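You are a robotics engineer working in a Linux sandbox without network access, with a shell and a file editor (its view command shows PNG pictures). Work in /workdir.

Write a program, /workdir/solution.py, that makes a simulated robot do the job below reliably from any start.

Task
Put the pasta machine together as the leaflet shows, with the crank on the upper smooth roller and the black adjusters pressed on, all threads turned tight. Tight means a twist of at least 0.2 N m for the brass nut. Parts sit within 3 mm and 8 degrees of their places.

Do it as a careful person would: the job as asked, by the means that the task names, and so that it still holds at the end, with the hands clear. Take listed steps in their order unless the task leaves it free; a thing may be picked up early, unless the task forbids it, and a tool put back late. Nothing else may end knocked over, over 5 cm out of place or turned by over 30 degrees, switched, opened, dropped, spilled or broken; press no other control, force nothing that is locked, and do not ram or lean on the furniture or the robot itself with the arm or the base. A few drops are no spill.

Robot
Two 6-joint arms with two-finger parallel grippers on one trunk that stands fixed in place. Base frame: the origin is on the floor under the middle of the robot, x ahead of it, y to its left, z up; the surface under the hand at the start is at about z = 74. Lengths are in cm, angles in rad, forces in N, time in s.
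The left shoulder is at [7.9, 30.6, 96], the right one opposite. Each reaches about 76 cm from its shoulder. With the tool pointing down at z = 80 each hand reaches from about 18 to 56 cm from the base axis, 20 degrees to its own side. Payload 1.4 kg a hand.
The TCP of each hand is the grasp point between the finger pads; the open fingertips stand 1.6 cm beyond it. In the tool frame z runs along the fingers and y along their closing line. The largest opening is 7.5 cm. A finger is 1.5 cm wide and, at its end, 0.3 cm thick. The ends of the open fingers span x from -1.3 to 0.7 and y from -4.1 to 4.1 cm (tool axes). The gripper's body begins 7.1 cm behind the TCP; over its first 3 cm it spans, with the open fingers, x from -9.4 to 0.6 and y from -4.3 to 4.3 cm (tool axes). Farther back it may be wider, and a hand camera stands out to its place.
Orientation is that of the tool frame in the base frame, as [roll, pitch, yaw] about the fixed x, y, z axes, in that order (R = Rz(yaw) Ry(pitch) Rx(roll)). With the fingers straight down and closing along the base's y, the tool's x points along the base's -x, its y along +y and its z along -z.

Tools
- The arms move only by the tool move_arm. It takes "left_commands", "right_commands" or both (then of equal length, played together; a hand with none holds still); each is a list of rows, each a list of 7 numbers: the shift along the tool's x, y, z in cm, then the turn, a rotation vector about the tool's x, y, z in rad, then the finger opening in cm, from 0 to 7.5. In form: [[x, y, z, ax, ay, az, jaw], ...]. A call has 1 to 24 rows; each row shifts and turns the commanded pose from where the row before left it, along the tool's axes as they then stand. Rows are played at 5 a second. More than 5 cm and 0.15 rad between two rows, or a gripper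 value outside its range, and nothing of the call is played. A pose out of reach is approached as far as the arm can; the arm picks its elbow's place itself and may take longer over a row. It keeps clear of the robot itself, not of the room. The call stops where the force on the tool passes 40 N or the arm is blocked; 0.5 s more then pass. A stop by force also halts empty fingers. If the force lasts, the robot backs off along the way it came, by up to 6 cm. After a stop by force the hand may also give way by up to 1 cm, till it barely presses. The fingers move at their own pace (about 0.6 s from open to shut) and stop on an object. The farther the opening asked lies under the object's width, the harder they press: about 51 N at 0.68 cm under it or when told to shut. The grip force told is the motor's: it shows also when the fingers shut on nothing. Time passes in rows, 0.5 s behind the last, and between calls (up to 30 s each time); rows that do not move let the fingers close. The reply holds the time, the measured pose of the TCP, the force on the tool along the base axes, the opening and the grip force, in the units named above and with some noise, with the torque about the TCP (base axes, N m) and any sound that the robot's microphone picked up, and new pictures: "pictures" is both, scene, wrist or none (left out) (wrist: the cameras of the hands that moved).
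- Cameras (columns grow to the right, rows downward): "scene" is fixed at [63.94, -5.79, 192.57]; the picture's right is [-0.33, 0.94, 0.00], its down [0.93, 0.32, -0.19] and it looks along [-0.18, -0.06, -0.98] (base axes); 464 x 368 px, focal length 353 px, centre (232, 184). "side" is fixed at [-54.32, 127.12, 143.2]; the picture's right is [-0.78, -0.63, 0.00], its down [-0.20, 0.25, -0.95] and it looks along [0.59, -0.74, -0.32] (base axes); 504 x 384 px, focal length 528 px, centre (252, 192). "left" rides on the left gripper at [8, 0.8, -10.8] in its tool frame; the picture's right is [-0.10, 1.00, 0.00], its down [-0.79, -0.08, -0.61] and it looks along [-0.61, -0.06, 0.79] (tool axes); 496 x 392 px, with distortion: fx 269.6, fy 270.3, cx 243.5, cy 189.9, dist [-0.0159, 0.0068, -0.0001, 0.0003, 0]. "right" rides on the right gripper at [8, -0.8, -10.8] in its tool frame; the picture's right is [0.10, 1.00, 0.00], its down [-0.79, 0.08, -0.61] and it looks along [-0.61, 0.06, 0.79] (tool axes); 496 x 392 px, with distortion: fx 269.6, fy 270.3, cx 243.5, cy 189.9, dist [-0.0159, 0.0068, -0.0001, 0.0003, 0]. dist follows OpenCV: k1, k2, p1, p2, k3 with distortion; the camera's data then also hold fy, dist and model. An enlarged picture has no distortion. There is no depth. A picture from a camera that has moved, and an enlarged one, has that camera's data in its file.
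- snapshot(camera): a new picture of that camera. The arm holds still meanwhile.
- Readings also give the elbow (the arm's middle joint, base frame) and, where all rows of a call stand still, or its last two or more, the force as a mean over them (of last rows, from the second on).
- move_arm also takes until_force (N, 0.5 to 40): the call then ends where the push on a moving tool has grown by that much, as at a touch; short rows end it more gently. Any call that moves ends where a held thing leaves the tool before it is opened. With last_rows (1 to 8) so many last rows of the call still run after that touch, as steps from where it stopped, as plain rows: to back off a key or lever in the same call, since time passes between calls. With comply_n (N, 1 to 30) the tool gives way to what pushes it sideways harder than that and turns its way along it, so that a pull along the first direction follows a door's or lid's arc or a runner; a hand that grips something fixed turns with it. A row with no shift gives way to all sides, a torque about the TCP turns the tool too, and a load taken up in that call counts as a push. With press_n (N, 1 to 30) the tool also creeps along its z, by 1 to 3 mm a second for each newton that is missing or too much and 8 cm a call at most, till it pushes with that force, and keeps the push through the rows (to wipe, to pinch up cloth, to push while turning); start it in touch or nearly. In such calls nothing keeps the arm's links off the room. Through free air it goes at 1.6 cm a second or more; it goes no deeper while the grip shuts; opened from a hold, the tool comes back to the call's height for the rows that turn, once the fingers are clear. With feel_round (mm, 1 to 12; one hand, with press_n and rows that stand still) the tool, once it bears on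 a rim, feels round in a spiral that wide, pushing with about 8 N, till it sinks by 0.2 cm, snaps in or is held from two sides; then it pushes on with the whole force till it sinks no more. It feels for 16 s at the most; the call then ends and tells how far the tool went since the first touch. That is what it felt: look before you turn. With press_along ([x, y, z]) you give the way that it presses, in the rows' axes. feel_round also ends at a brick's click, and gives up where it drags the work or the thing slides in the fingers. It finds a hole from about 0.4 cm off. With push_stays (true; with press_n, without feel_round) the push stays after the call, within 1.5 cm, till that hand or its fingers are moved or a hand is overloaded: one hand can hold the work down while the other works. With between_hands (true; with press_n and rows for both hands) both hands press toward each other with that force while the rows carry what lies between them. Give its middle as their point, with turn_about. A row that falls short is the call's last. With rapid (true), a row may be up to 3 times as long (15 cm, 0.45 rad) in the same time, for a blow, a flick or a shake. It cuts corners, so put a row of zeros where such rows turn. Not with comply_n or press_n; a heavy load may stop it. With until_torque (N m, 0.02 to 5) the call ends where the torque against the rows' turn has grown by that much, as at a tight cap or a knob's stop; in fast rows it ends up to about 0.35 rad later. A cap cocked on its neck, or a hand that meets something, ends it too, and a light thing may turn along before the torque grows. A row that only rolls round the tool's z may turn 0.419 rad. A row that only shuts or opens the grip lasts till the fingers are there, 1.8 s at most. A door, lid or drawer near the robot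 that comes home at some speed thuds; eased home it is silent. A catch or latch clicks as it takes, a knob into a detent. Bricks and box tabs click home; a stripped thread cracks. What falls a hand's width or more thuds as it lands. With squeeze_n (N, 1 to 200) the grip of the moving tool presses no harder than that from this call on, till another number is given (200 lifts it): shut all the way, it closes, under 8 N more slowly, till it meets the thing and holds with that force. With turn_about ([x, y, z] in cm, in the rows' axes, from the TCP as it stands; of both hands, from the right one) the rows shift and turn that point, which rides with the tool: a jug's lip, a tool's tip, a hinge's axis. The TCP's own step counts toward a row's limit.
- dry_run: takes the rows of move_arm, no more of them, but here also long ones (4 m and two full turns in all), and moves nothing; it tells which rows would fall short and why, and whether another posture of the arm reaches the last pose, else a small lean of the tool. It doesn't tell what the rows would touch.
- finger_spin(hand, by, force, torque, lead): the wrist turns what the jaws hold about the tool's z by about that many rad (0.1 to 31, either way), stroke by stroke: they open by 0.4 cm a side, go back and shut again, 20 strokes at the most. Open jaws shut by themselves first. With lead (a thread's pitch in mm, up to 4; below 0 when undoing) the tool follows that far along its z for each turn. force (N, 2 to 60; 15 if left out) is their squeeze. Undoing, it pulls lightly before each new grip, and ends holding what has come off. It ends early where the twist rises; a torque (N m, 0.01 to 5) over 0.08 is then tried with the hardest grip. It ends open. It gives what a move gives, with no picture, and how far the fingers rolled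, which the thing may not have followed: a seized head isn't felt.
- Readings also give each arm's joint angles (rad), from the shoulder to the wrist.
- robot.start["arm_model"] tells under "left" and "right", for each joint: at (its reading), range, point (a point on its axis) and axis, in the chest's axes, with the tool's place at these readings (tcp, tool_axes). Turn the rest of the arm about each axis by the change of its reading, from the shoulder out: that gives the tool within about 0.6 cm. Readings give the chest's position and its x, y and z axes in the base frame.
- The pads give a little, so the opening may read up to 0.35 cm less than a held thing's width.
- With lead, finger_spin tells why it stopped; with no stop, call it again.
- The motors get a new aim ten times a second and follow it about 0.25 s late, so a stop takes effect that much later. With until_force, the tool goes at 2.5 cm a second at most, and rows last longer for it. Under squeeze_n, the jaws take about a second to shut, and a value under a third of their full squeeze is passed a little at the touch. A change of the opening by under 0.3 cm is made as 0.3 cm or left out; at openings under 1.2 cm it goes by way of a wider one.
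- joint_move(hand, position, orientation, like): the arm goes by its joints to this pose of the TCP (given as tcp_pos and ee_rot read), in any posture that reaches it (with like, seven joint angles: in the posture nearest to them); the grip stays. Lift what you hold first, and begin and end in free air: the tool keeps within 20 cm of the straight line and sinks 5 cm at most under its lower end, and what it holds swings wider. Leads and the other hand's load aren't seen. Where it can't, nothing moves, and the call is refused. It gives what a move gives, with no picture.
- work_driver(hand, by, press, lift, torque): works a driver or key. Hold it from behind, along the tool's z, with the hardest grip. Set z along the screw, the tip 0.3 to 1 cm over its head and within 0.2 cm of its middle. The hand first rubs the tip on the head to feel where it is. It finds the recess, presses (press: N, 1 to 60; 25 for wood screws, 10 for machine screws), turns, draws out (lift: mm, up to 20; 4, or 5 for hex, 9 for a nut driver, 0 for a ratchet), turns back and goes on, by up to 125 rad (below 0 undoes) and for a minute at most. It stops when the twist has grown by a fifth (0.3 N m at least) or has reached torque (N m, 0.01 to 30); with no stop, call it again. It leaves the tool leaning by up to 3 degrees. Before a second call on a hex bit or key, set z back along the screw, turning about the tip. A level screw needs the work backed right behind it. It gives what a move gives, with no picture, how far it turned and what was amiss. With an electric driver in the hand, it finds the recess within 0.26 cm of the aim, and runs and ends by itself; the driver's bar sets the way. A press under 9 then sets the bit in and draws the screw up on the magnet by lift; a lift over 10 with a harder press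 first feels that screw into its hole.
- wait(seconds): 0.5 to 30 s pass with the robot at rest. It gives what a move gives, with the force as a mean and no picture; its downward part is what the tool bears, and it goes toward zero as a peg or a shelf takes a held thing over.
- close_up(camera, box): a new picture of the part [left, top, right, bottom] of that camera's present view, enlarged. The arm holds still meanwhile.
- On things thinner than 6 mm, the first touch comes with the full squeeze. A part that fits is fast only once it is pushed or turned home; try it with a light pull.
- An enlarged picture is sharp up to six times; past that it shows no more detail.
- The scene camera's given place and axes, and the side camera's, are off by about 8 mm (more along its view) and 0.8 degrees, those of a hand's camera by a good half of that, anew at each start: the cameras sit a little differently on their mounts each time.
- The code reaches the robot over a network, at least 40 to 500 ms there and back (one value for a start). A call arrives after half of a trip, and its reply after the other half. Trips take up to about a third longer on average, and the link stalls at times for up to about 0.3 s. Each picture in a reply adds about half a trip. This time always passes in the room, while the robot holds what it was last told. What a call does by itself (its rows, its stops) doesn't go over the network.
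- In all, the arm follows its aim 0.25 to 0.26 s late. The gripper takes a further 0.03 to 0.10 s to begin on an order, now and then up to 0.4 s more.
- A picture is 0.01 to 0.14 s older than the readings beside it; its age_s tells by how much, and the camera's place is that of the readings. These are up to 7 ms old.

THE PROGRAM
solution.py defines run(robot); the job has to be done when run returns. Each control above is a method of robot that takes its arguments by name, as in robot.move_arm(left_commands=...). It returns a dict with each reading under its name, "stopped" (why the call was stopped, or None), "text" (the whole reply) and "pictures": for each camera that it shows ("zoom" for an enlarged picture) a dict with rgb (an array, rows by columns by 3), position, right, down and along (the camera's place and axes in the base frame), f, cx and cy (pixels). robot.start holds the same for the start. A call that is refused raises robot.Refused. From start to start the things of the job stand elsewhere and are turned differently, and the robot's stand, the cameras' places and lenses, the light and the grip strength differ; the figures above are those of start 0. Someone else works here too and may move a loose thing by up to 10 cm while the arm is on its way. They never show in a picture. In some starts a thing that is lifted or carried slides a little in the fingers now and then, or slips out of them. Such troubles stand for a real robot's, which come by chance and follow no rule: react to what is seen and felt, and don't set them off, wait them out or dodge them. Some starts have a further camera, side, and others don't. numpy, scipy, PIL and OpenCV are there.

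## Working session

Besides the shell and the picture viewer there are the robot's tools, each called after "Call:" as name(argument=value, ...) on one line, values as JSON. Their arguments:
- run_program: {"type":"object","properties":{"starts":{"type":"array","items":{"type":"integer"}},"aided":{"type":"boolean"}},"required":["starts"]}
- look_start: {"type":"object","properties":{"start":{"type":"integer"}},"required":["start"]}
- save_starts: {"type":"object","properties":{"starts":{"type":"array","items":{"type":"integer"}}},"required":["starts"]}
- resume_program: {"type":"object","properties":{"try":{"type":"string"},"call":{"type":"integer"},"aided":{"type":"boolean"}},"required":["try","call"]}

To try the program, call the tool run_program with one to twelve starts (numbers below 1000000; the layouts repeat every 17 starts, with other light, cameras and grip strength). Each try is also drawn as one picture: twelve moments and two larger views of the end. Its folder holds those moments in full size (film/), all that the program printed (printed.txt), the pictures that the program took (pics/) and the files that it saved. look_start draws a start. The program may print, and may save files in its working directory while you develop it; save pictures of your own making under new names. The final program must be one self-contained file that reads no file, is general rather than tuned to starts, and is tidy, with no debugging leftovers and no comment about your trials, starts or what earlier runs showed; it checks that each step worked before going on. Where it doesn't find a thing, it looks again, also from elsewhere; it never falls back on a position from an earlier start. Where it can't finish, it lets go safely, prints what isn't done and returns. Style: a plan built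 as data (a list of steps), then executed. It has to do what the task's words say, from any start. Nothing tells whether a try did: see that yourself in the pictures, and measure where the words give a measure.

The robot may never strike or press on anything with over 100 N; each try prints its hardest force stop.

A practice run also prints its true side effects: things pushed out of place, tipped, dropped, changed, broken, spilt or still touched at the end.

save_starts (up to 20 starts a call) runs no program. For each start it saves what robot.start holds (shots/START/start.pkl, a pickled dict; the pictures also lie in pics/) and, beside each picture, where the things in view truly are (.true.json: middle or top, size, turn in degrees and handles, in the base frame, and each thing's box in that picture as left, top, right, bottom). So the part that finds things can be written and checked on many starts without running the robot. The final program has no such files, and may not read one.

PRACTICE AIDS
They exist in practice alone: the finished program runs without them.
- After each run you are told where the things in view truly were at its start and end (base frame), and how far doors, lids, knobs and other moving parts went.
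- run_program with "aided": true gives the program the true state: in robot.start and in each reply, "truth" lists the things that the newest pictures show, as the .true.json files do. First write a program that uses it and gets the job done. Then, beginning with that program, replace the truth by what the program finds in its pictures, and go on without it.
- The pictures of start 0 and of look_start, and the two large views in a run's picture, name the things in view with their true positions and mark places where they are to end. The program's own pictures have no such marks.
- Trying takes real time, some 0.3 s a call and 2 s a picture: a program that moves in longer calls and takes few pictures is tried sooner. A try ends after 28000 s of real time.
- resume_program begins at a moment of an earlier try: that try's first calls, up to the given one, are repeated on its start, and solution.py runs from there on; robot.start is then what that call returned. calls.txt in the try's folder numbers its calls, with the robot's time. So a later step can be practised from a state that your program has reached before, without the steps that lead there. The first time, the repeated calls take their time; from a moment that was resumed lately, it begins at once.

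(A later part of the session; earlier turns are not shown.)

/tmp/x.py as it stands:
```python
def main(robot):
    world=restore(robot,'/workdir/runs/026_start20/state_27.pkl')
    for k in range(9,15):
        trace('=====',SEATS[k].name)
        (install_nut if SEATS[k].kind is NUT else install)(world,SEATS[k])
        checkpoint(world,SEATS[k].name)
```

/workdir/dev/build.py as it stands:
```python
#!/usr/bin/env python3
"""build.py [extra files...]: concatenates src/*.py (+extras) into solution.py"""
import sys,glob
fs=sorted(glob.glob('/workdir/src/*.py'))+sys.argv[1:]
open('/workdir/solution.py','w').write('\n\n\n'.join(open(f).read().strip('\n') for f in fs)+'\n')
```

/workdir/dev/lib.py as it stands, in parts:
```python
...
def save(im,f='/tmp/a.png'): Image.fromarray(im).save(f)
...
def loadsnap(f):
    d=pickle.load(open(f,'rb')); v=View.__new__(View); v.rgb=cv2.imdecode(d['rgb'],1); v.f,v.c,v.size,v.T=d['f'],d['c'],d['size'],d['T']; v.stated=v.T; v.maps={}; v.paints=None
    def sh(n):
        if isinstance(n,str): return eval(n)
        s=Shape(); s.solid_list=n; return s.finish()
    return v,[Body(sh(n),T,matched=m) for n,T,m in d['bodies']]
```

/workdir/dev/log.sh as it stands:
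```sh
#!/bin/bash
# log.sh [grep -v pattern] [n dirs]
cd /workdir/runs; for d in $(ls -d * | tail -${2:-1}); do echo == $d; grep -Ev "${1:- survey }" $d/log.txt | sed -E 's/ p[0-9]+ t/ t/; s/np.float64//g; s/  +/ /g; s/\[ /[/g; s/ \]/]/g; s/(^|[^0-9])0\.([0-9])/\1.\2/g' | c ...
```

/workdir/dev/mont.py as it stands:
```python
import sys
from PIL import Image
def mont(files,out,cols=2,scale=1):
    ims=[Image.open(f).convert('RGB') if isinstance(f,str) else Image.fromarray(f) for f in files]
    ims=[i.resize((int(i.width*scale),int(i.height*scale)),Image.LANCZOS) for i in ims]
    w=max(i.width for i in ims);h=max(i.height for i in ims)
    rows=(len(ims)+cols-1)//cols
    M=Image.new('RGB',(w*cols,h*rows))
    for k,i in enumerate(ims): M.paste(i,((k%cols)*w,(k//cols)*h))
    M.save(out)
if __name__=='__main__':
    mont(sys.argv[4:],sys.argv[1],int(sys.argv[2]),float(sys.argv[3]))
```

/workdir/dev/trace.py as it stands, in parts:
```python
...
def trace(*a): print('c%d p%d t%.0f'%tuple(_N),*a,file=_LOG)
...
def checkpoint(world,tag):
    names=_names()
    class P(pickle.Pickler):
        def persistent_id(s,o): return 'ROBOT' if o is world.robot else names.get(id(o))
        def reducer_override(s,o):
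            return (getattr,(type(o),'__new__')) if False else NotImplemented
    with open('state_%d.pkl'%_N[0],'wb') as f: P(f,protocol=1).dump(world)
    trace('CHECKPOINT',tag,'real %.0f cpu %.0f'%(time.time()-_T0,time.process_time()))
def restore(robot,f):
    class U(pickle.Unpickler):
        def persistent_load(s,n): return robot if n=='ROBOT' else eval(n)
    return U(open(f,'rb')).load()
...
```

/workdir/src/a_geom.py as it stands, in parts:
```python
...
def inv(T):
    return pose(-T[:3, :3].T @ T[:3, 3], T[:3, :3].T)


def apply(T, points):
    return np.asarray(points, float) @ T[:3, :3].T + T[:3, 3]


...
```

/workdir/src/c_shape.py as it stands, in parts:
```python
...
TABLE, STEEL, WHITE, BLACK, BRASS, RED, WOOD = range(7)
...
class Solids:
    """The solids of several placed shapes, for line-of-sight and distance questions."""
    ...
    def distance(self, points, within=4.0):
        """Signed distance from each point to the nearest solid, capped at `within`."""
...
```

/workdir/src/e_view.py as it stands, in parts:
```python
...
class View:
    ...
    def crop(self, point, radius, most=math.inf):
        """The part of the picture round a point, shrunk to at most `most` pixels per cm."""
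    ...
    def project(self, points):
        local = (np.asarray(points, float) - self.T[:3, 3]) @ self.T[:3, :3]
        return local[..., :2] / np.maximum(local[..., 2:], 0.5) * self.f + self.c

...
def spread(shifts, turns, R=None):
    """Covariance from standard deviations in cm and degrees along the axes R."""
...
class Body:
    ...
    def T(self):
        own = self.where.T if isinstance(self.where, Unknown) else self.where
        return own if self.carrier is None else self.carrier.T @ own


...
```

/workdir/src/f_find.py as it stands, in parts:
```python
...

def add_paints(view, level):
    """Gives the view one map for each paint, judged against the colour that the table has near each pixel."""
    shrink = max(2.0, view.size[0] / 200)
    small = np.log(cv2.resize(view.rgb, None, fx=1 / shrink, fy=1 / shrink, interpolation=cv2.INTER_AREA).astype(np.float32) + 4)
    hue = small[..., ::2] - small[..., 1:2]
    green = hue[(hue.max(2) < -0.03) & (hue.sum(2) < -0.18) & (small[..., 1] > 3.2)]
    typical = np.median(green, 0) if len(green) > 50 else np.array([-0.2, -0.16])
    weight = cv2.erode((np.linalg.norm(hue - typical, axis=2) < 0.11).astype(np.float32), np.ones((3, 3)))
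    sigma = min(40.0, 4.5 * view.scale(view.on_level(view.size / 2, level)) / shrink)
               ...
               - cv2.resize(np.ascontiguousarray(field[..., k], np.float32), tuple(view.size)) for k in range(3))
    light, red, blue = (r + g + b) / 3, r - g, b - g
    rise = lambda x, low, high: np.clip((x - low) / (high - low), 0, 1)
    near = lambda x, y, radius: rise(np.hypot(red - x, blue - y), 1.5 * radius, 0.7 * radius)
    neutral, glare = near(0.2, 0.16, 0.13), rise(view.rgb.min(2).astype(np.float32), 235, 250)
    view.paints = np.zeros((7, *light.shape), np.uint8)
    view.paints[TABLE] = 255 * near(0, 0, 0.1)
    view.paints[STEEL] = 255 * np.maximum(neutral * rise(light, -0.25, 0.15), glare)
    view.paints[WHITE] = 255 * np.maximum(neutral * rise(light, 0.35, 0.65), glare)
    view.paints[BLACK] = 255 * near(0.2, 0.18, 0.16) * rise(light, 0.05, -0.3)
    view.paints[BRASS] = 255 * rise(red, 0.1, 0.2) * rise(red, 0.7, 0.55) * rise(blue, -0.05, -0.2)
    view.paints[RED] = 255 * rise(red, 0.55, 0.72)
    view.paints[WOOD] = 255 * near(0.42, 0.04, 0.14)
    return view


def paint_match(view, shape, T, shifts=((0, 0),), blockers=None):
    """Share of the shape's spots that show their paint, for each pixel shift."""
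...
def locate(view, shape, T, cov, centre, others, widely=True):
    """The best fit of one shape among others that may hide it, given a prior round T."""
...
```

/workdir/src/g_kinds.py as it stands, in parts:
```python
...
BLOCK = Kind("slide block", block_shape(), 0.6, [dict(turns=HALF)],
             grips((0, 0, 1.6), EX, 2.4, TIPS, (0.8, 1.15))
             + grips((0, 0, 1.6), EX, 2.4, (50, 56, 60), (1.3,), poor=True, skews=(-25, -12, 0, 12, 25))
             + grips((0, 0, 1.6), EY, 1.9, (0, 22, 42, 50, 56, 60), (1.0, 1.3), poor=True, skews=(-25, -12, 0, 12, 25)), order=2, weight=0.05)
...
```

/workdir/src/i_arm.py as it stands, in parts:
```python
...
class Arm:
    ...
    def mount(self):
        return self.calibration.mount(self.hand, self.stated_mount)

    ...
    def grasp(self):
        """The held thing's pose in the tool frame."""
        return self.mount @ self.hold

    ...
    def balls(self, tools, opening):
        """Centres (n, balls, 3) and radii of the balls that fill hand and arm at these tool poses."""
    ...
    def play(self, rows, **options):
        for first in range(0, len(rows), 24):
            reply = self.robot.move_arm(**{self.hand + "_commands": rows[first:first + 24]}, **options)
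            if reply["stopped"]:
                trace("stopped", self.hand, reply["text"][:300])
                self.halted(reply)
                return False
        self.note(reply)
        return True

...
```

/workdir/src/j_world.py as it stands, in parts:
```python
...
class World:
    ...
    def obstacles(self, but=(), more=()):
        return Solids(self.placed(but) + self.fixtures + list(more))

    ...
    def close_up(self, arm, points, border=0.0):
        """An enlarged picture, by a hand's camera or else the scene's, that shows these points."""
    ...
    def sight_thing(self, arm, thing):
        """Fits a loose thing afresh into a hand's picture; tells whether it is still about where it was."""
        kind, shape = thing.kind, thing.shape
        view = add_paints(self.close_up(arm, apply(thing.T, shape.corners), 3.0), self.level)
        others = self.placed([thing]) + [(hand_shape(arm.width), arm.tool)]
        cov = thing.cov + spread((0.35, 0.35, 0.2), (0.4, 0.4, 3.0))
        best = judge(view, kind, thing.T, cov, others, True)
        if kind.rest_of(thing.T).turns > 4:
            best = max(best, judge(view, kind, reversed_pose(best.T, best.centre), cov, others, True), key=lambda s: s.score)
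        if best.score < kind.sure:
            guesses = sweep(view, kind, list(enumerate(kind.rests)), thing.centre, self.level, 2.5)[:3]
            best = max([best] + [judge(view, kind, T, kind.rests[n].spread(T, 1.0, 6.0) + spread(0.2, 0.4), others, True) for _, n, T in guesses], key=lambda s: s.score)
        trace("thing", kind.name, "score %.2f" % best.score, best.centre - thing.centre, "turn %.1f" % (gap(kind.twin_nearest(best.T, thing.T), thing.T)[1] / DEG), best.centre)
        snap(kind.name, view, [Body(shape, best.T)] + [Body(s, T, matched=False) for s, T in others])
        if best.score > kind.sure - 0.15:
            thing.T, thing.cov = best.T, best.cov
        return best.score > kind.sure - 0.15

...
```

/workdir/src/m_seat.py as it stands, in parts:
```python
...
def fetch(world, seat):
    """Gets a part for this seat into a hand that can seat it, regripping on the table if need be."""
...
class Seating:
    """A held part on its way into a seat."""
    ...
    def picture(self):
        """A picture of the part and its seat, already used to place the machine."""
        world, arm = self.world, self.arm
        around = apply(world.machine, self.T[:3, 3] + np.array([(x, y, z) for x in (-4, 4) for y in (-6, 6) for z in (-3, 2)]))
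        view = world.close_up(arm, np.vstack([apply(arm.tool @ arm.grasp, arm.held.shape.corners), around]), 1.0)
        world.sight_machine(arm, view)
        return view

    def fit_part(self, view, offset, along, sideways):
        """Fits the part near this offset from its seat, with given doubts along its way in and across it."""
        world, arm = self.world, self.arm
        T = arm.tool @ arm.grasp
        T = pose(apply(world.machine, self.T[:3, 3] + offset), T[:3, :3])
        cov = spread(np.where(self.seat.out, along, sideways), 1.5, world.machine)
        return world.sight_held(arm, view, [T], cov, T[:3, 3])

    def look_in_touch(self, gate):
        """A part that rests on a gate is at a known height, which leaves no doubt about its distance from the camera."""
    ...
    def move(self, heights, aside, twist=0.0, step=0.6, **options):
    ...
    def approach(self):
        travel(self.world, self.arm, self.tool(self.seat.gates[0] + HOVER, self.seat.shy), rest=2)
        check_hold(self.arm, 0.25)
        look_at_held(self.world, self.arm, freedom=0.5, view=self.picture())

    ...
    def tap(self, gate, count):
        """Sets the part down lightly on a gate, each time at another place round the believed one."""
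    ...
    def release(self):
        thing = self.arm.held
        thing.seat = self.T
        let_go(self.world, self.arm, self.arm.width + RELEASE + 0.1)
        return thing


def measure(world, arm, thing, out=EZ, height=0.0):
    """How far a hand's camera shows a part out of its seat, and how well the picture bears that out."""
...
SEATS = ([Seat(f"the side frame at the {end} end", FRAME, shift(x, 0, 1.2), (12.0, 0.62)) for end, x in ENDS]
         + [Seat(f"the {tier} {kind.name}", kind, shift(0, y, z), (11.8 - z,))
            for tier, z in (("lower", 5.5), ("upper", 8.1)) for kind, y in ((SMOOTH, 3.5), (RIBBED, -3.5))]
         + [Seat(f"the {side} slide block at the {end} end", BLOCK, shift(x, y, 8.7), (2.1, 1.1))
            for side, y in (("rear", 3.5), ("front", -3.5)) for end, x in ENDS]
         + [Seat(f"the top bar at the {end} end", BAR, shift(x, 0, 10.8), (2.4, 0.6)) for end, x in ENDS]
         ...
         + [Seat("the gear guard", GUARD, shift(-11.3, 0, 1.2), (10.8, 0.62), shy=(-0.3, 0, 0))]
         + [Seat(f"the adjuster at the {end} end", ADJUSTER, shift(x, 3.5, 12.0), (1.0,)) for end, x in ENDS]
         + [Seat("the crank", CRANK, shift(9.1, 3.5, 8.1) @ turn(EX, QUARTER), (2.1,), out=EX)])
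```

```bash
cd /workdir/dev; python3 - <<'EOF'
from lib import *
v,bs=loadsnap('/workdir/runs/029_start20/ov/0003_slide_block.pkl')
add_paints(v,74); b=bs[0]
px=v.project(apply(b.T,BLOCK.shape.spots)).round().astype(int)
print([v.rgb[y,x].tolist() for x,y in px], [v.paints[WHITE][y,x] for x,y in px], v.rgb[50,50])
print(paint_match(v,BLOCK.shape,b.T), paint_match(v,BLOCK.shape,b.T,blockers=Solids([(x.shape,x.T) for x in bs[1:]])))
l=locate(v.crop(apply(b.T,BLOCK.shape.centre),5,26),BLOCK.shape,b.T,spread(.3,2),b.T[:3,3],[(x.shape,x.T) for x in bs[1:]]); print(l.support,l.seen)
EOF
```

```text
[[238, 243, 244], [239, 244, 245], [238, 243, 244], [239, 242, 246], [239, 244, 245], [239, 244, 245]] [np.uint8(85), np.uint8(68), np.uint8(51), np.uint8(97), np.uint8(76), np.uint8(68)] [134 156 137]
[0.291] [0.291]
0.941242220243934 120
```

```bash
cd /workdir; python3 - <<'EOF'
p='src/f_find.py'; s=open(p).read()
s=s.replace("def add_paints(view, level):","def add_paints(view, level, white=0.5):").replace("rise(light, 0.35, 0.65), glare","rise(light, white - 0.15, white + 0.15), glare")
open(p,'w').write(s)
p='src/j_world.py'; s=open(p).read()
s=s.replace("view = add_paints(self.close_up(arm, apply(thing.T, shape.corners), 3.0), self.level)","view = add_paints(self.close_up(arm, apply(thing.T, shape.corners), 3.0), self.level, white=0.1)")
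open(p,'w').write(s)
EOF
python3 dev/build.py dev/trace.py /tmp/x.py
```

```text
(no output)
```

Call:
resume_program(try="026_start20", call=310)

```text
start 20: the program ran to its end; ended at 1223 s after 382 calls; force stops 0; side effects: none; picture: runs/030_start20/film.png
truly, at the start (base frame, cm): machine base middle [57.3, 5.9, 80.6], turned -92.0 degrees; smooth roller middle [44.0, 38.6, 76.6], turned -85.0 degrees; ribbed roller middle [50.5, 39.1, 76.6], turned -85.0 degrees; smooth roller middle [63.4, 46.7, 75.5], turned 43.0 degrees; ribbed roller middle [37.5, 38.0, 76.6], turned -85.0 degrees; slide block middle [40.6, 24.5, 75.0], turned -6.0 degrees; slide block middle [45.8, 10.5, 75.0], turned -22.0 degrees; side frame middle [60.2, -20.1, 79.9], turned -93.0 degrees; top bar middle [43.3, -20.8, 76.3], turned -88.0 degrees; slide block middle [44.4, -9.0, 75.0], turned 2.0 degrees; slide block middle [44.4, 19.4, 75.0], turned -94.0 degrees; side frame middle [59.9, -27.0, 79.9], turned -93.0 degrees; top bar middle [41.9, -26.8, 76.3], turned -103.0 degrees; gear guard middle [66.6, 26.5, 79.4], turned 119.0 degrees; crank handle middle [40.8, 1.5, 75.0], turned -90.0 degrees; brass nut middle [56.2, -12.5, 74.9], turned -134.0 degrees
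truly, at the end (base frame, cm): machine base middle [45.2, 1.8, 80.6], turned -94.0 degrees; smooth roller middle [48.6, -0.9, 79.5], turned -94.0 degrees; ribbed roller middle [41.7, -0.2, 82.1], turned -93.0 degrees; smooth roller middle [48.6, -0.8, 82.1], turned -93.0 degrees; ribbed roller middle [41.6, -0.2, 79.5], turned -94.0 degrees; slide block middle [49.2, 8.1, 83.6], turned 86.0 degrees; slide block middle [48.2, -8.6, 83.6], turned 86.0 degrees; side frame middle [45.6, 8.3, 80.3], turned -94.0 degrees; top bar middle [44.6, -8.3, 85.8], turned -94.0 degrees; slide block middle [42.2, 8.5, 83.6], turned -94.0 degrees; slide block middle [41.2, -8.1, 83.6], turned -94.0 degrees; side frame middle [44.6, -8.3, 80.3], turned -94.0 degrees; top bar middle [45.6, 8.2, 85.8], turned -94.0 degrees; gear guard middle [45.9, 11.3, 80.6], turned -94.0 degrees; crank handle middle [42.3, -45.5, 75.0], turned 150.0 degrees; brass nut middle [44.6, -8.3, 86.9], turned 61.0 degrees
```

```bash
cd /workdir; dev/log.sh ' sight | held |drive' | cut -c1-150
```

```text
== 030_start20
c0 t0 ===== the front slide block at the crank end
c3 t536 thing slide block score .92 [-.09 -.01 -.01] turn 1.5 [43.25 19.93 75.06]
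c3 t536 pick left slide block off .09 1.5 room .91 margin .77
c13 t554 move [2.4 .8] [0. 0. 0.] .0 -> [.12 .05 1.15] [.18 -.08 -.03] [1.0, .5, .8]
c14 t556 move [-.2] [0. 0. 0.] .0 -> [.17 .03 .19] [.19 -.35 -.11] [-.6, .1, 4.1]
c15 t558 move -1.2 [.08 .02 0.] .0 -> [.18 .1 .18] [.42 -.38 .11] [-3.1, .4, 8.8]
c19 t562 measure slide block support .78 seen 129 [.02 -0. .12] [.02 .33 .13]
c19 t562 CHECKPOINT the front slide block at the crank end real 39 cpu 2
c19 t562 ===== the top bar at the guard end
c22 t570 thing top bar score .89 [-.15 .14 .35] turn 2.8 [41.52 -26.22 76.28]
c22 t570 pick right top bar off .41 2.8 room .65 margin .53
c32 t589 move [2.7 1.1] [0. 0. 0.] .0 -> [.01 -.02 1.68] [.43 .07 .28] [.5, .5, -.1]
c33 t592 move [.9 -.7] [0. 0. 0.] .0 -> [.04 -.04 .09] [.48 .18 .24] [-1.4, 1.4, 4.7]
c34 t593 move -1.2 [.02 -.02 0.] .0 -> [.02 -.04 .07] [.49 .2 .24] [-.6, .2, 6.4]
c38 t597 measure top bar support .92 seen 197 [.05 0. -.01] [-.32 .53 .03]
c38 t597 CHECKPOINT the top bar at the guard end real 83 cpu 5
c38 t597 ===== the top bar at the crank end
c40 t603 thing top bar score .93 [-.09 0. .45] turn 3.6 [42.83 -20.35 76.46]
c40 t603 pick right top bar off .46 3.6 room .68 margin 1.04
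c49 t617 move 3.0999999999999996 [0. 0. 0.] .0 -> [-.13 -.03 3.2] [.18 .02 .07] [-.8, .3, .8]
c50 t620 move [2.7 1.1] [0. 0. 0.] .0 -> [-.08 -0. 1.25] [.1 -0. .02] [.9, -.4, -.3]
c51 t622 move [.9 -.7] [0. 0. 0.] .0 -> [-.1 .04 1.13] [.41 .3 .18] [.9, .5, 12.6]
c52 t622 in touch [-.12 .04 1.11] [.44 .33 .13]
c53 t623 move 1.35 [0. 0. 0.] -.0 -> [-.05 .07 1.33] [.02 -.16 .26] [-3.3, -1.5, -.7]
c54 t625 move [.9 -.7] [0. 0. 0.] -.0 -> [-.06 .01 -.09] [-.08 -.01 .12] [.7, .2, 6.1]
c55 t627 move -1.2 [-.03 .01 0.] .0 -> [-.06 .04 -.09] [.01 -.04 .12] [.8, .6, 10.7]
c59 t631 measure top bar support .93 seen 267 [-.04 -.01 -.05] [-.02 -.5 -.07]
c59 t631 CHECKPOINT the top bar at the crank end real 136 cpu 7
c59 t631 ===== the brass nut at the guard end
c61 t640 thing brass nut score .81 [-.03 -.36 -.1] turn .7 [38.74 -38.66 74.96]
c61 t640 pick right brass nut off .38 .7 room .52 margin .67
c71 t661 put brass nut [.08 .47 .29]
c78 t676 thing brass nut score .92 [.03 -.16 -.08] turn .9 [41.1 24.29 74.99]
c78 t676 pick left brass nut off .18 .9 room .45 margin .91
c86 t690 move [1.55 -.05] [0. 0. 0.] .0 -> [-.02 -.02 .79] [.19 -.3 .05] [.7, .7, 5.7]
c87 t692 move -.5299999999999999 [-.01 -.01 0.] .0 -> [-.01 .03 .76] [.23 -.26 .18] [.7, .9, 9.3]
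c92 t695 measure brass nut support .88 seen 178 [-0. -0. .82] [.07 -.12 0.]
c116 t744 measure brass nut support .88 seen 176 [0. -.01 .62] [.08 -.05 0.]
c136 t790 measure brass nut support .86 seen 177 [0. -.01 .42] [.13 .07 0.]
c159 t839 measure brass nut support .87 seen 176 [0. -.01 .22] [.16 -.02 0.]
c169 t856 measure brass nut support .85 seen 177 [0. -0. .17] [.04 .05 0.]
c184 t878 measure brass nut support .86 seen 177 [0. -.01 .1] [.11 .03 0.]
c194 t890 measure brass nut support .90 seen 176 [-.01 -0. .03] [-.15 -.22 0.]
c198 t895 tight .39 .04
c203 t899 measure brass nut support .93 seen 164 [-.02 -0. .03] [-.16 -.41 0.]
c203 t899 CHECKPOINT the brass nut at the guard end real 700 cpu 19
c203 t899 ===== the brass nut at the crank end
c206 t908 thing brass nut score .92 [.1 .11 -.02] turn .0 [55.67 -11.66 75.06]
c206 t908 pick right brass nut off .15 .0 room .52 margin .22
c218 t930 move 1.95 [0. 0. 0.] .0 -> [-.01 -.32 1.6] [-.82 -.37 .38] [-.5, .8, .4]
c219 t932 move [1.55 -.05] [0. 0. 0.] .0 -> [.03 -.31 1.25] [-.13 -.04 -.24] [-2.0, 1.8, 11.7]
c220 t932 in touch [.02 -.36 1.25] [-.14 -.01 -.35]
c221 t934 move 2.25 [0. 0. 0.] .0 -> [-.13 -.11 2.17] [-.29 -.13 .41] [-2.0, -1.0, -1.2]
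c222 t937 move [1.55 -.05] [0. 0. 0.] .0 -> [.03 -0. .7] [.64 -.34 -.48] [-.9, 3.0, 11.1]
c223 t938 move -.5299999999999999 [.02 -0. 0.] .0 -> [-.03 .05 .68] [.7 -.26 -.17] [-.9, .9, 12.0]
c228 t942 measure brass nut support .88 seen 176 [-0. .01 .67] [-.13 -.02 -0.]
c250 t990 measure brass nut support .85 seen 179 [-0. 0. .51] [-.08 -.03 0.]
c272 t1038 measure brass nut support .86 seen 179 [0. 0. .33] [-.06 .05 0.]
c286 t1069 measure brass nut support .85 seen 177 [0. 0. .21] [-.08 .08 -0.]
c294 t1084 measure brass nut support .84 seen 177 [0. 0. .14] [-.06 .09 0.]
c309 t1106 measure brass nut support .82 seen 178 [0. 0. .09] [-.07 .08 -0.]
c324 t1128 measure brass nut support .85 seen 178 [-0. 0. .04] [-.08 0. 0.]
c337 t1146 measure brass nut support .87 seen 177 [0. 0. .01] [-.1 -.03 -0.]
c339 t1149 tight .46 .05
c344 t1153 measure brass nut support .92 seen 165 [-0. -.01 0.] [.13 -.2 0.]
c344 t1153 CHECKPOINT the brass nut at the crank end real 1242 cpu 25
c344 t1153 ===== the gear guard
c347 t1162 thing gear guard score .81 [.11 .29 -.22] turn 1.2 [65.57 27.69 79.25]
c347 t1162 pick left gear guard off .37 1.2 room 2.95 margin .76
c359 t1179 put gear guard [.09 -.05 -.1]
c364 t1188 thing gear guard score .74 [-.31 -.15 -.22] turn 3.2 [43.73 23.81 79.32]
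c364 t1188 pick left gear guard off .38 3.2 room 2.95 margin .56
c373 t1209 move [11.1 9.5] [0. 0. 0.] .0 -> [-.06 .15 9.56] [.02 .07 .06] [3.3, -.4, .0]
c374 t1211 move 6.060841067187402 [-.3 0. 0.] .0 -> [-.21 .14 6.26] [.27 -.06 -.16] [-.5, -.1, .0]
c375 t1213 move 2.7648979015593165 [-.3 0. 0.] .0 -> [-.22 .12 3.04] [.22 -.02 0.] [-.3, -.4, -.7]
c376 t1214 move 1.3199999999999998 [-.3 0. 0.] .0 -> [-.24 -.07 1.51] [0. .02 -.1] [-.7, -.5, .0]
c377 t1217 move [.92 -.68] [0. 0. 0.] .0 -> [-.11 -.01 -.24] [-.24 -.01 .03] [1.4, .3, 6.2]
c378 t1219 move -1.2 [-.05 -0. 0.] .0 -> [-.11 -.03 -.26] [-.29 -.02 .15] [1.4, 1.1, 9.0]
c382 t1223 measure gear guard support .85 seen 219 [-0. 0. -.23] [-.06 -.52 .12]
c382 t1223 CHECKPOINT the gear guard real 1320 cpu 29
c382 t1223 END real 1320 cpu 29
```

```bash
cd /workdir; dev/log.sh ' sight | held ' | grep -E "drive|tight" | cut -c1-110 | awk 'NR<=3 || (NR>=19 && NR<=30) || NR>=60'; cat runs/030_start20/printed.txt | head; grep -c . runs/030_start20/calls.txt; tail -3 runs/030_start20/calls.txt | cut -c1-300
```

```text
c96 t704 drive 9.45 h .75 .05 -.027 [1.9, -1.6, 3.0] 32.3 2.4 [.19 -.06 -.11]
c104 t721 drive 9.45 h .68 .07 -.023 [2.9, -2.5, 3.0] 26.8 2.35 [.06 -.05 -.16]
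c111 t736 drive 9.45 h .62 .07 -.029 [1.4, -1.0, 1.9] 26.9 2.35 [.02 -.06 -.03]
c187 t883 drive 7.09 h .08 .03 -.024 [-2.7, .6, .1] 27.3 2.38 [.01 .12 .08]
c188 t884 drive 7.56 h .07 .03 -.025 [-4.7, 2.2, .0] 26.8 2.38 [.05 .11 .1]
c189 t886 drive 8.04 h .06 .2 -.038 [-.6, -.2, 3.7] 26.0 2.35 [.04 -.04 .07]
c197 t894 drive 7.27 h .03 .23 -.040 [-4.4, 2.1, -.5] 56.0 2.35 [.03 .11 .14]
c198 t895 drive 7.39 h .02 .39 -.054 [-3.2, .6, .6] 56.1 2.35 [.04 .11 .12]
c198 t895 tight .39 .04
c233 t952 drive 3.30 h .61 .09 .025 [2.1, 1.8, 1.7] 26.1 2.35 [.01 -.08 -.06]
c239 t967 drive 3.30 h .54 .05 .027 [1.1, .8, 1.6] 26.6 2.35 [.02 -.07 -.02]
c245 t982 drive 3.30 h .48 .05 .026 [2.0, 1.4, 2.3] 26.6 2.4 [.04 -.02 .07]
c254 t999 drive 3.30 h .45 .09 .029 [1.7, .0, 1.3] 32.3 2.4 [.03 -.04 .15]
c261 t1015 drive 3.30 h .38 .07 .026 [3.4, .1, 1.3] 26.4 2.35 [.05 -.01 .14]
c267 t1030 drive 3.30 h .31 .04 .028 [2.8, 1.2, 1.5] 26.2 2.35 [.07 -0. -0.]
692
690 1220.8 s move_arm
691 1222.8 s move_arm
692 1222.8 s close_up
```

View /workdir/runs/030_start20/film.png

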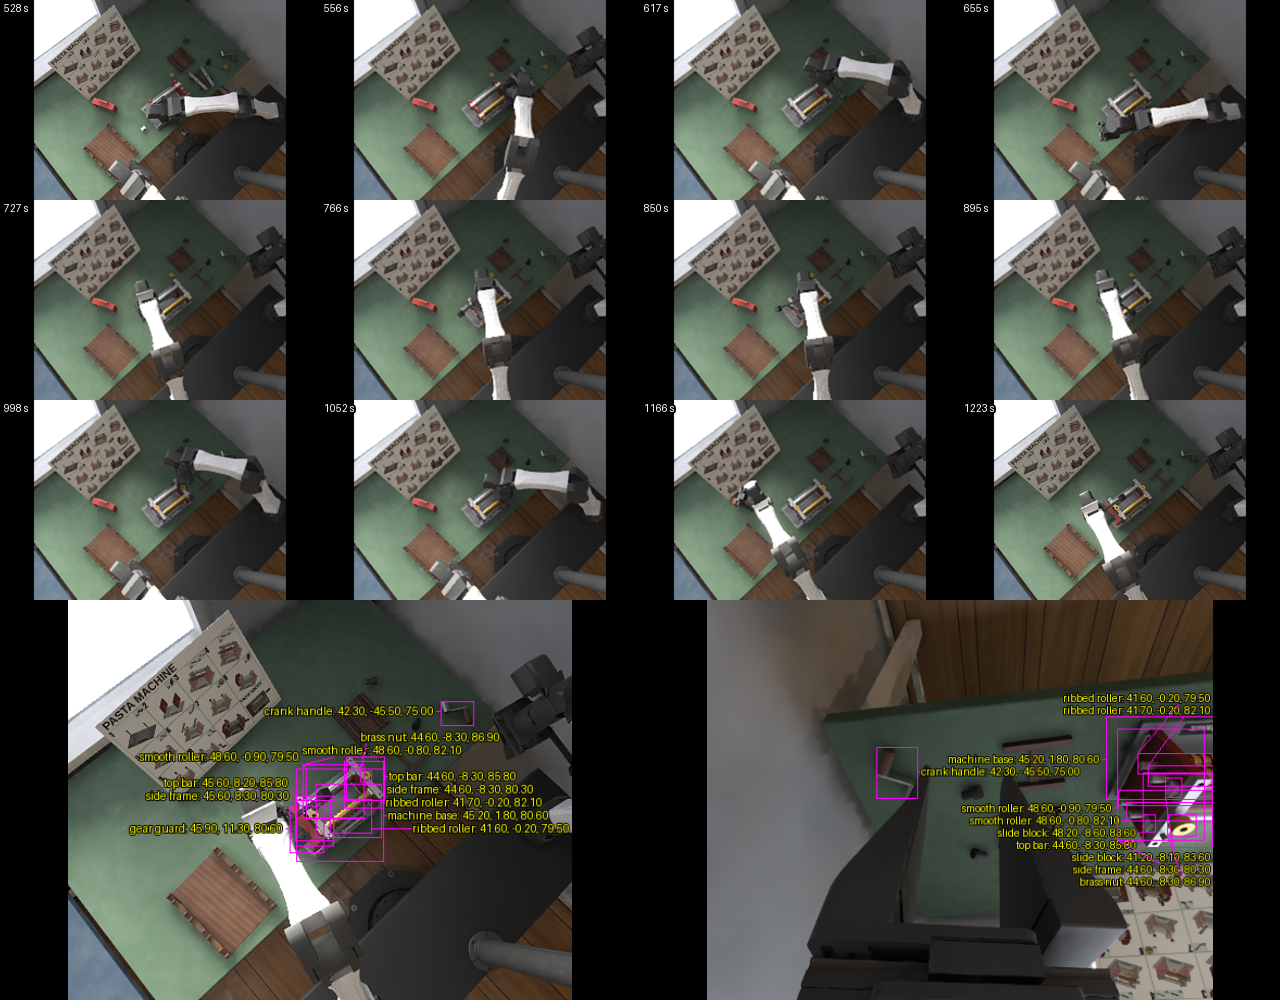

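```bash
cd /workdir; cat > /tmp/x.py <<'EOF'
def main(robot):
    world=restore(robot,'/workdir/runs/030_start20/state_382.pkl')
    seat=SEATS[16]
    arm,T=fetch(world,seat); s=Seating(world,arm,seat,T)
    trace('grasp',arm.grasp.round(2).tolist(),'q',arm.q)
    s.approach(); checkpoint(world,'hover')
    s.tap(1.0,0); s.look_in_touch(s.height)
    for k in range(1,3):
        if np.linalg.norm(s.aside)>.12: s.tap(1.0,k); s.look_in_touch(s.height)
    checkpoint(world,'touch')
    for f in (5,10,15,20,25,30):
        ok=s.move(s.height-.2,np.zeros(3),force=(0,0,-f),point=arm.grasp[:3,3],rest=2)
        trace(f,ok,[l for l in arm.reply['text'].split('\n') if 'ound' in l or 'stop' in l])
        v=s.picture(); b=s.fit_part(v,np.array([0,0,min(1,max(0,s.height))]),.4,.04); trace('   seen',(inv(world.machine)@b.T-s.T)[:3,3])
        if not ok: break
    measure(world,arm,s.release()); checkpoint(world,'done')
EOF
python3 dev/build.py dev/trace.py /tmp/x.py
```

```text
(no output)
```

Call:
resume_program(try="030_start20", call=692)

```text
start 20: the program ran to its end; ended at 1269 s after 29 calls; force stops 0; side effects: none; picture: runs/031_start20/film.png
truly, at the start (base frame, cm): machine base middle [57.3, 5.9, 80.6], turned -92.0 degrees; smooth roller middle [44.0, 38.6, 76.6], turned -85.0 degrees; ribbed roller middle [50.5, 39.1, 76.6], turned -85.0 degrees; smooth roller middle [63.4, 46.7, 75.5], turned 43.0 degrees; ribbed roller middle [37.5, 38.0, 76.6], turned -85.0 degrees; slide block middle [40.6, 24.5, 75.0], turned -6.0 degrees; slide block middle [45.8, 10.5, 75.0], turned -22.0 degrees; side frame middle [60.2, -20.1, 79.9], turned -93.0 degrees; top bar middle [43.3, -20.8, 76.3], turned -88.0 degrees; slide block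 middle [44.4, -9.0, 75.0], turned 2.0 degrees; slide block middle [44.4, 19.4, 75.0], turned -94.0 degrees; side frame middle [59.9, -27.0, 79.9], turned -93.0 degrees; top bar middle [41.9, -26.8, 76.3], turned -103.0 degrees; gear guard middle [66.6, 26.5, 79.4], turned 119.0 degrees; crank handle middle [40.8, 1.5, 75.0], turned -90.0 degrees; brass nut middle [56.2, -12.5, 74.9], turned -134.0 degrees
truly, at the end (base frame, cm): machine base middle [45.2, 1.8, 80.6], turned -94.0 degrees; smooth roller middle [48.6, -0.9, 79.5], turned -94.0 degrees; ribbed roller middle [41.7, -0.2, 82.1], turned -93.0 degrees; smooth roller middle [48.6, -0.8, 82.1], turned -93.0 degrees; ribbed roller middle [41.6, -0.2, 79.5], turned -94.0 degrees; slide block middle [49.2, 8.1, 83.6], turned 86.0 degrees; slide block middle [48.2, -8.6, 83.6], turned 86.0 degrees; side frame middle [45.6, 8.3, 80.3], turned -94.0 degrees; top bar middle [44.6, -8.3, 85.8], turned -94.0 degrees; slide block middle [42.2, 8.5, 83.6], turned -94.0 degrees; slide block middle [41.2, -8.1, 83.6], turned -94.0 degrees; side frame middle [44.6, -8.3, 80.3], turned -94.0 degrees; top bar middle [45.6, 8.2, 85.8], turned -94.0 degrees; gear guard middle [45.9, 11.3, 80.6], turned -94.0 degrees; crank handle middle [42.3, -45.5, 75.0], turned 150.0 degrees; brass nut middle [44.6, -8.3, 86.9], turned 61.0 degrees
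```

```bash
cd /workdir; dev/log.sh ' sight ' | cut -c1-170
```

```text
== 031_start20
c3 t1232 thing adjuster score .82 [.13 -.04 .1] turn 5.3 [47.71 -33.76 75.35]
c3 t1232 pick right adjuster off .33 5.3 room .67 margin .22
c8 t1240 held adjuster support .72 seen 128 [.06 .04 .16] [-.38 -1.59 .14] width 2.27
c8 t1240 grasp [[-.0, .52, -.86, 2.41], [1.0, -.0, -.01, .06], [-.01, -.86, -.52, 2.68], [.0, .0, .0, 1.0]] q [.19 .64 1.9 .5 1.95 -1.84]
c11 t1246 held adjuster support .77 seen 97 [-.01 -.01 .03] [.21 -.5 -.13] width 2.27
c11 t1246 CHECKPOINT hover real 1342 cpu 3
c12 t1249 move [1.3 -.3] [0. 0. 0.] .0 -> [-.79 .47 .89] [1.59 1.12 .53] [-2.3, .1, 3.4]
c13 t1249 held adjuster support .70 seen 64 [.01 -.01 -.03] [-.01 -.03 .01] width 2.27
c13 t1249 in touch [-.78 .49 .92] [1.63 1.14 .54]
c14 t1251 move 2.0 [0. 0. 0.] .0 -> [-.27 -.05 1.94] [.28 .22 .33] [-.3, .2, -1.1]
c15 t1254 move [1.3 -.3] [0. 0. 0.] .0 -> [-.69 .47 .91] [1.68 1.29 .25] [-2.5, -.8, 4.1]
c16 t1254 held adjuster support .69 seen 64 [.01 0. -.02] [-.03 -.05 .05] width 2.27
c16 t1254 in touch [-.69 .48 .92] [1.72 1.37 .25]
c17 t1256 move 2.0 [0. 0. 0.] .0 -> [-.3 -.07 1.87] [.07 .22 .48] [.1, .0, -1.5]
c18 t1259 move [1.3 -.3] [0. 0. 0.] .0 -> [-.6 .58 .94] [1.92 1.3 -.05] [-1.6, -.5, 3.5]
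c19 t1259 held adjuster support .72 seen 63 [.01 -.01 -.02] [-.04 -.03 .06] width 2.27
c19 t1259 in touch [-.59 .58 .95] [1.94 1.39 -.02]
c19 t1259 CHECKPOINT touch real 1375 cpu 3
c20 t1261 move .7494744864260945 [0. 0. 0.] .0 -> [-.58 .31 .97] [1.03 .97 .45] [1.9, .5, 2.4]
c20 t1261 5 True []
c21 t1261 held adjuster support .43 seen 92 [.96 -0. .56] [.2 -.37 -.33] width 2.27
c21 t1261 seen [-0. -0. -.17]
c22 t1262 move .7412884380898419 [0. 0. 0.] .0 -> [-.45 .22 .86] [.77 .68 .34] [2.0, 1.2, 7.0]
c22 t1262 10 True []
c23 t1262 held adjuster support .48 seen 93 [.96 -.01 .57] [-.08 -.31 .14] width 2.27
c23 t1262 seen [0. 0. -.21]
c24 t1265 stopped right time: 1264.6
left_tcp_pos: [24.67, 33.72, 100.17]
left_ee_rot: [3.133, .14, -2.995]
left_wrist_force: [.2, .1, -.6]
left_mean force: [.88, -.01, .67]
left_moment: [.02, -.03, .0]
left_grip_width: 5.62
left_finger_force: .0
left_joint angles: [-.187, -.269, .0, 1.955, 1.314, 1.574, -.0
c24 t1265 move .7089227645497254 [0. 0. 0.] .0 -> [-.38 .27 .83] [.66 .88 .19] [-.4, -.9, .9]
c24 t1265 15 False ['stops so far: 1', 'stopped in row 4 (right hand): the arm was blocked; the commanded pose is now the measured one']
c25 t1265 held adjuster support .36 seen 92 [-.62 0. -.37] [-.06 .07 .1] width 2.27
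c25 t1265 seen [0. -0. 1.59]
c29 t1269 measure adjuster support .33 seen 127 [0. -0. -.41] [.07 .02 -0.]
c29 t1269 CHECKPOINT done real 1414 cpu 4
c29 t1269 END real 1414 cpu 4
```

```bash
cd /workdir; d=runs/031_start20/ov; python3 dev/mont.py /tmp/a.png 3 0.9 $d/0003_adjuster.jpg $d/0008_held.jpg $d/0011_machine.jpg $d/0013_machine.jpg $d/0025_machine.jpg $d/0029_measure.jpg
```

```text
(no output)
```

View /tmp/a.png

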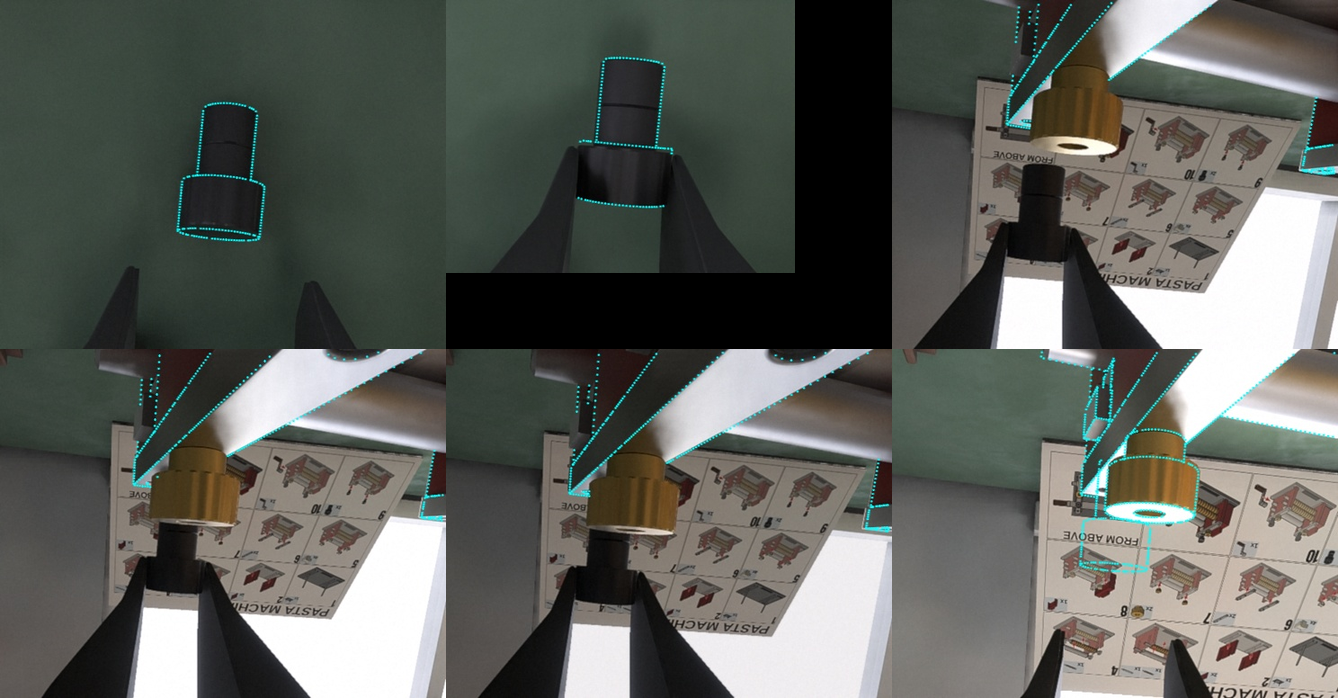

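```bash
cd /workdir; ls runs/031_start20/film; python3 - <<'EOF'
from PIL import Image
import glob
fs=sorted(glob.glob('/workdir/runs/031_start20/film/*'))
im=Image.open(fs[7]); print(im.size)
W=Image.new('RGB',(1500,500))
for k,i in enumerate((5,8,11)):
    im=Image.open(fs[i]).convert('RGB'); w,h=im.size
    W.paste(im.crop((int(w*.38),int(h*.22),int(w*.38)+int(h*.42),int(h*.64))).resize((500,500),Image.LANCZOS),(500*k,0))
W.save('/tmp/a.png')
EOF
cd dev; python3 - <<'EOF'
from lib import *
w=restore(None,'/workdir/runs/031_start20/state_19.pkl'); a=w.arms['right']
M=inv(w.machine)@a.tool; print(M.round(2)); print('cam',apply(M,a.mount[:3,3]))
c,r=a.balls(a.tool,a.width); d=w.obstacles().distance(c[0],8)-r; k=np.argsort(d)[:4]; print(d[k],apply(inv(w.machine),c[0][k]),r[k])
print(a.reply['right_wrist_force'],a.reply['right_moment'],(a.aim-a.read)*1e3,a.q)
EOF
```

```text
00_528s.png
01_586s.png
02_617s.png
03_690s.png
04_727s.png
05_807s.png
06_850s.png
07_943s.png
08_998s.png
09_1108s.png
10_1166s.png
11_1269s.png
(640, 400)
[[ 0.07 -0.99 -0.16  7.99]
 [-0.49 -0.17  0.86  2.86]
 [-0.87  0.01 -0.49 16.37]
 [ 0.    0.    0.    1.  ]]
cam [11.409 -9.393 14.376]
[2.172 2.388 2.528 2.538] [[ 9.079  4.08  15.211]
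 [ 9.185  3.673 15.485]
 [ 6.648  2.145 16.268]
 [ 6.529  3.638 15.247]] [0.159 0.191 0.311 0.159]
[-1.6, -0.5, 3.5] [-0.02, 0.09, 0.0] [-11.09   28.76   19.916  -6.563  15.414   1.07 ] [ 0.627  0.266  2.183 -0.305  1.998  0.277]
```

View /tmp/a.png

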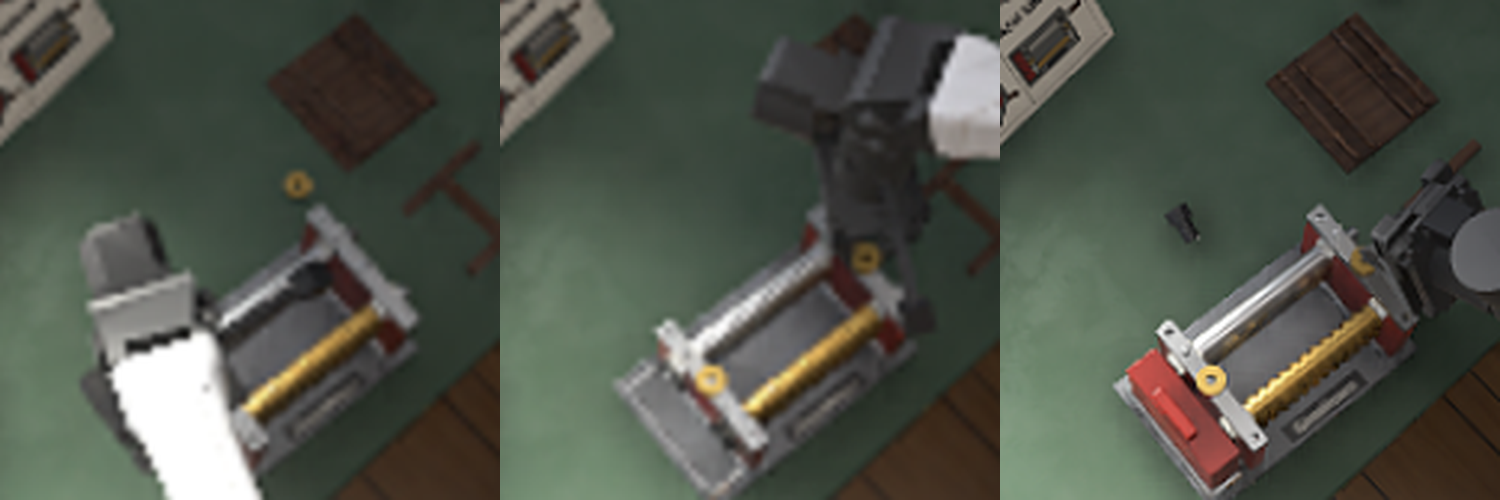

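```bash
cd /workdir; sed -i 's/ADJUSTER, shift(x, 3.5, 12.0), (1.0,))/ADJUSTER, shift(x, 3.5, 12.0), (1.0,), most_lean=2 * DEG)/' src/m_seat.py; sed -i 's/trace("stopped", self.hand, reply\["text"\]\[:300\])/trace("stopped", self.hand, reply["stopped"])/' src/i_arm.py; python3 dev/build.py dev/trace.py /tmp/x.py
```

```text
(no output)
```

Call:
resume_program(try="030_start20", call=692)

```text
start 20: the program ran to its end; ended at 1299 s after 50 calls; force stops 0; side effects: none; picture: runs/032_start20/film.png
truly, at the start (base frame, cm): machine base middle [57.3, 5.9, 80.6], turned -92.0 degrees; smooth roller middle [44.0, 38.6, 76.6], turned -85.0 degrees; ribbed roller middle [50.5, 39.1, 76.6], turned -85.0 degrees; smooth roller middle [63.4, 46.7, 75.5], turned 43.0 degrees; ribbed roller middle [37.5, 38.0, 76.6], turned -85.0 degrees; slide block middle [40.6, 24.5, 75.0], turned -6.0 degrees; slide block middle [45.8, 10.5, 75.0], turned -22.0 degrees; side frame middle [60.2, -20.1, 79.9], turned -93.0 degrees; top bar middle [43.3, -20.8, 76.3], turned -88.0 degrees; slide block middle [44.4, -9.0, 75.0], turned 2.0 degrees; slide block middle [44.4, 19.4, 75.0], turned -94.0 degrees; side frame middle [59.9, -27.0, 79.9], turned -93.0 degrees; top bar middle [41.9, -26.8, 76.3], turned -103.0 degrees; gear guard middle [66.6, 26.5, 79.4], turned 119.0 degrees; crank handle middle [40.8, 1.5, 75.0], turned -90.0 degrees; brass nut middle [56.2, -12.5, 74.9], turned -134.0 degrees
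truly, at the end (base frame, cm): machine base middle [45.2, 1.8, 80.6], turned -94.0 degrees; smooth roller middle [48.6, -0.9, 79.5], turned -93.0 degrees; ribbed roller middle [41.7, -0.2, 82.1], turned -93.0 degrees; smooth roller middle [48.6, -0.8, 82.1], turned -93.0 degrees; ribbed roller middle [41.6, -0.2, 79.5], turned -94.0 degrees; slide block middle [49.2, 8.1, 83.6], turned 86.0 degrees; slide block middle [48.2, -8.6, 83.6], turned 86.0 degrees; side frame middle [45.6, 8.3, 80.3], turned -94.0 degrees; top bar middle [44.6, -8.3, 85.8], turned -94.0 degrees; slide block middle [42.2, 8.5, 83.6], turned -94.0 degrees; slide block middle [41.2, -8.1, 83.6], turned -94.0 degrees; side frame middle [44.6, -8.3, 80.3], turned -94.0 degrees; top bar middle [45.6, 8.2, 85.8], turned -94.0 degrees; gear guard middle [45.9, 11.3, 80.6], turned -94.0 degrees; crank handle middle [42.3, -45.5, 75.0], turned 150.0 degrees; brass nut middle [44.6, -8.3, 86.9], turned 61.0 degrees
```

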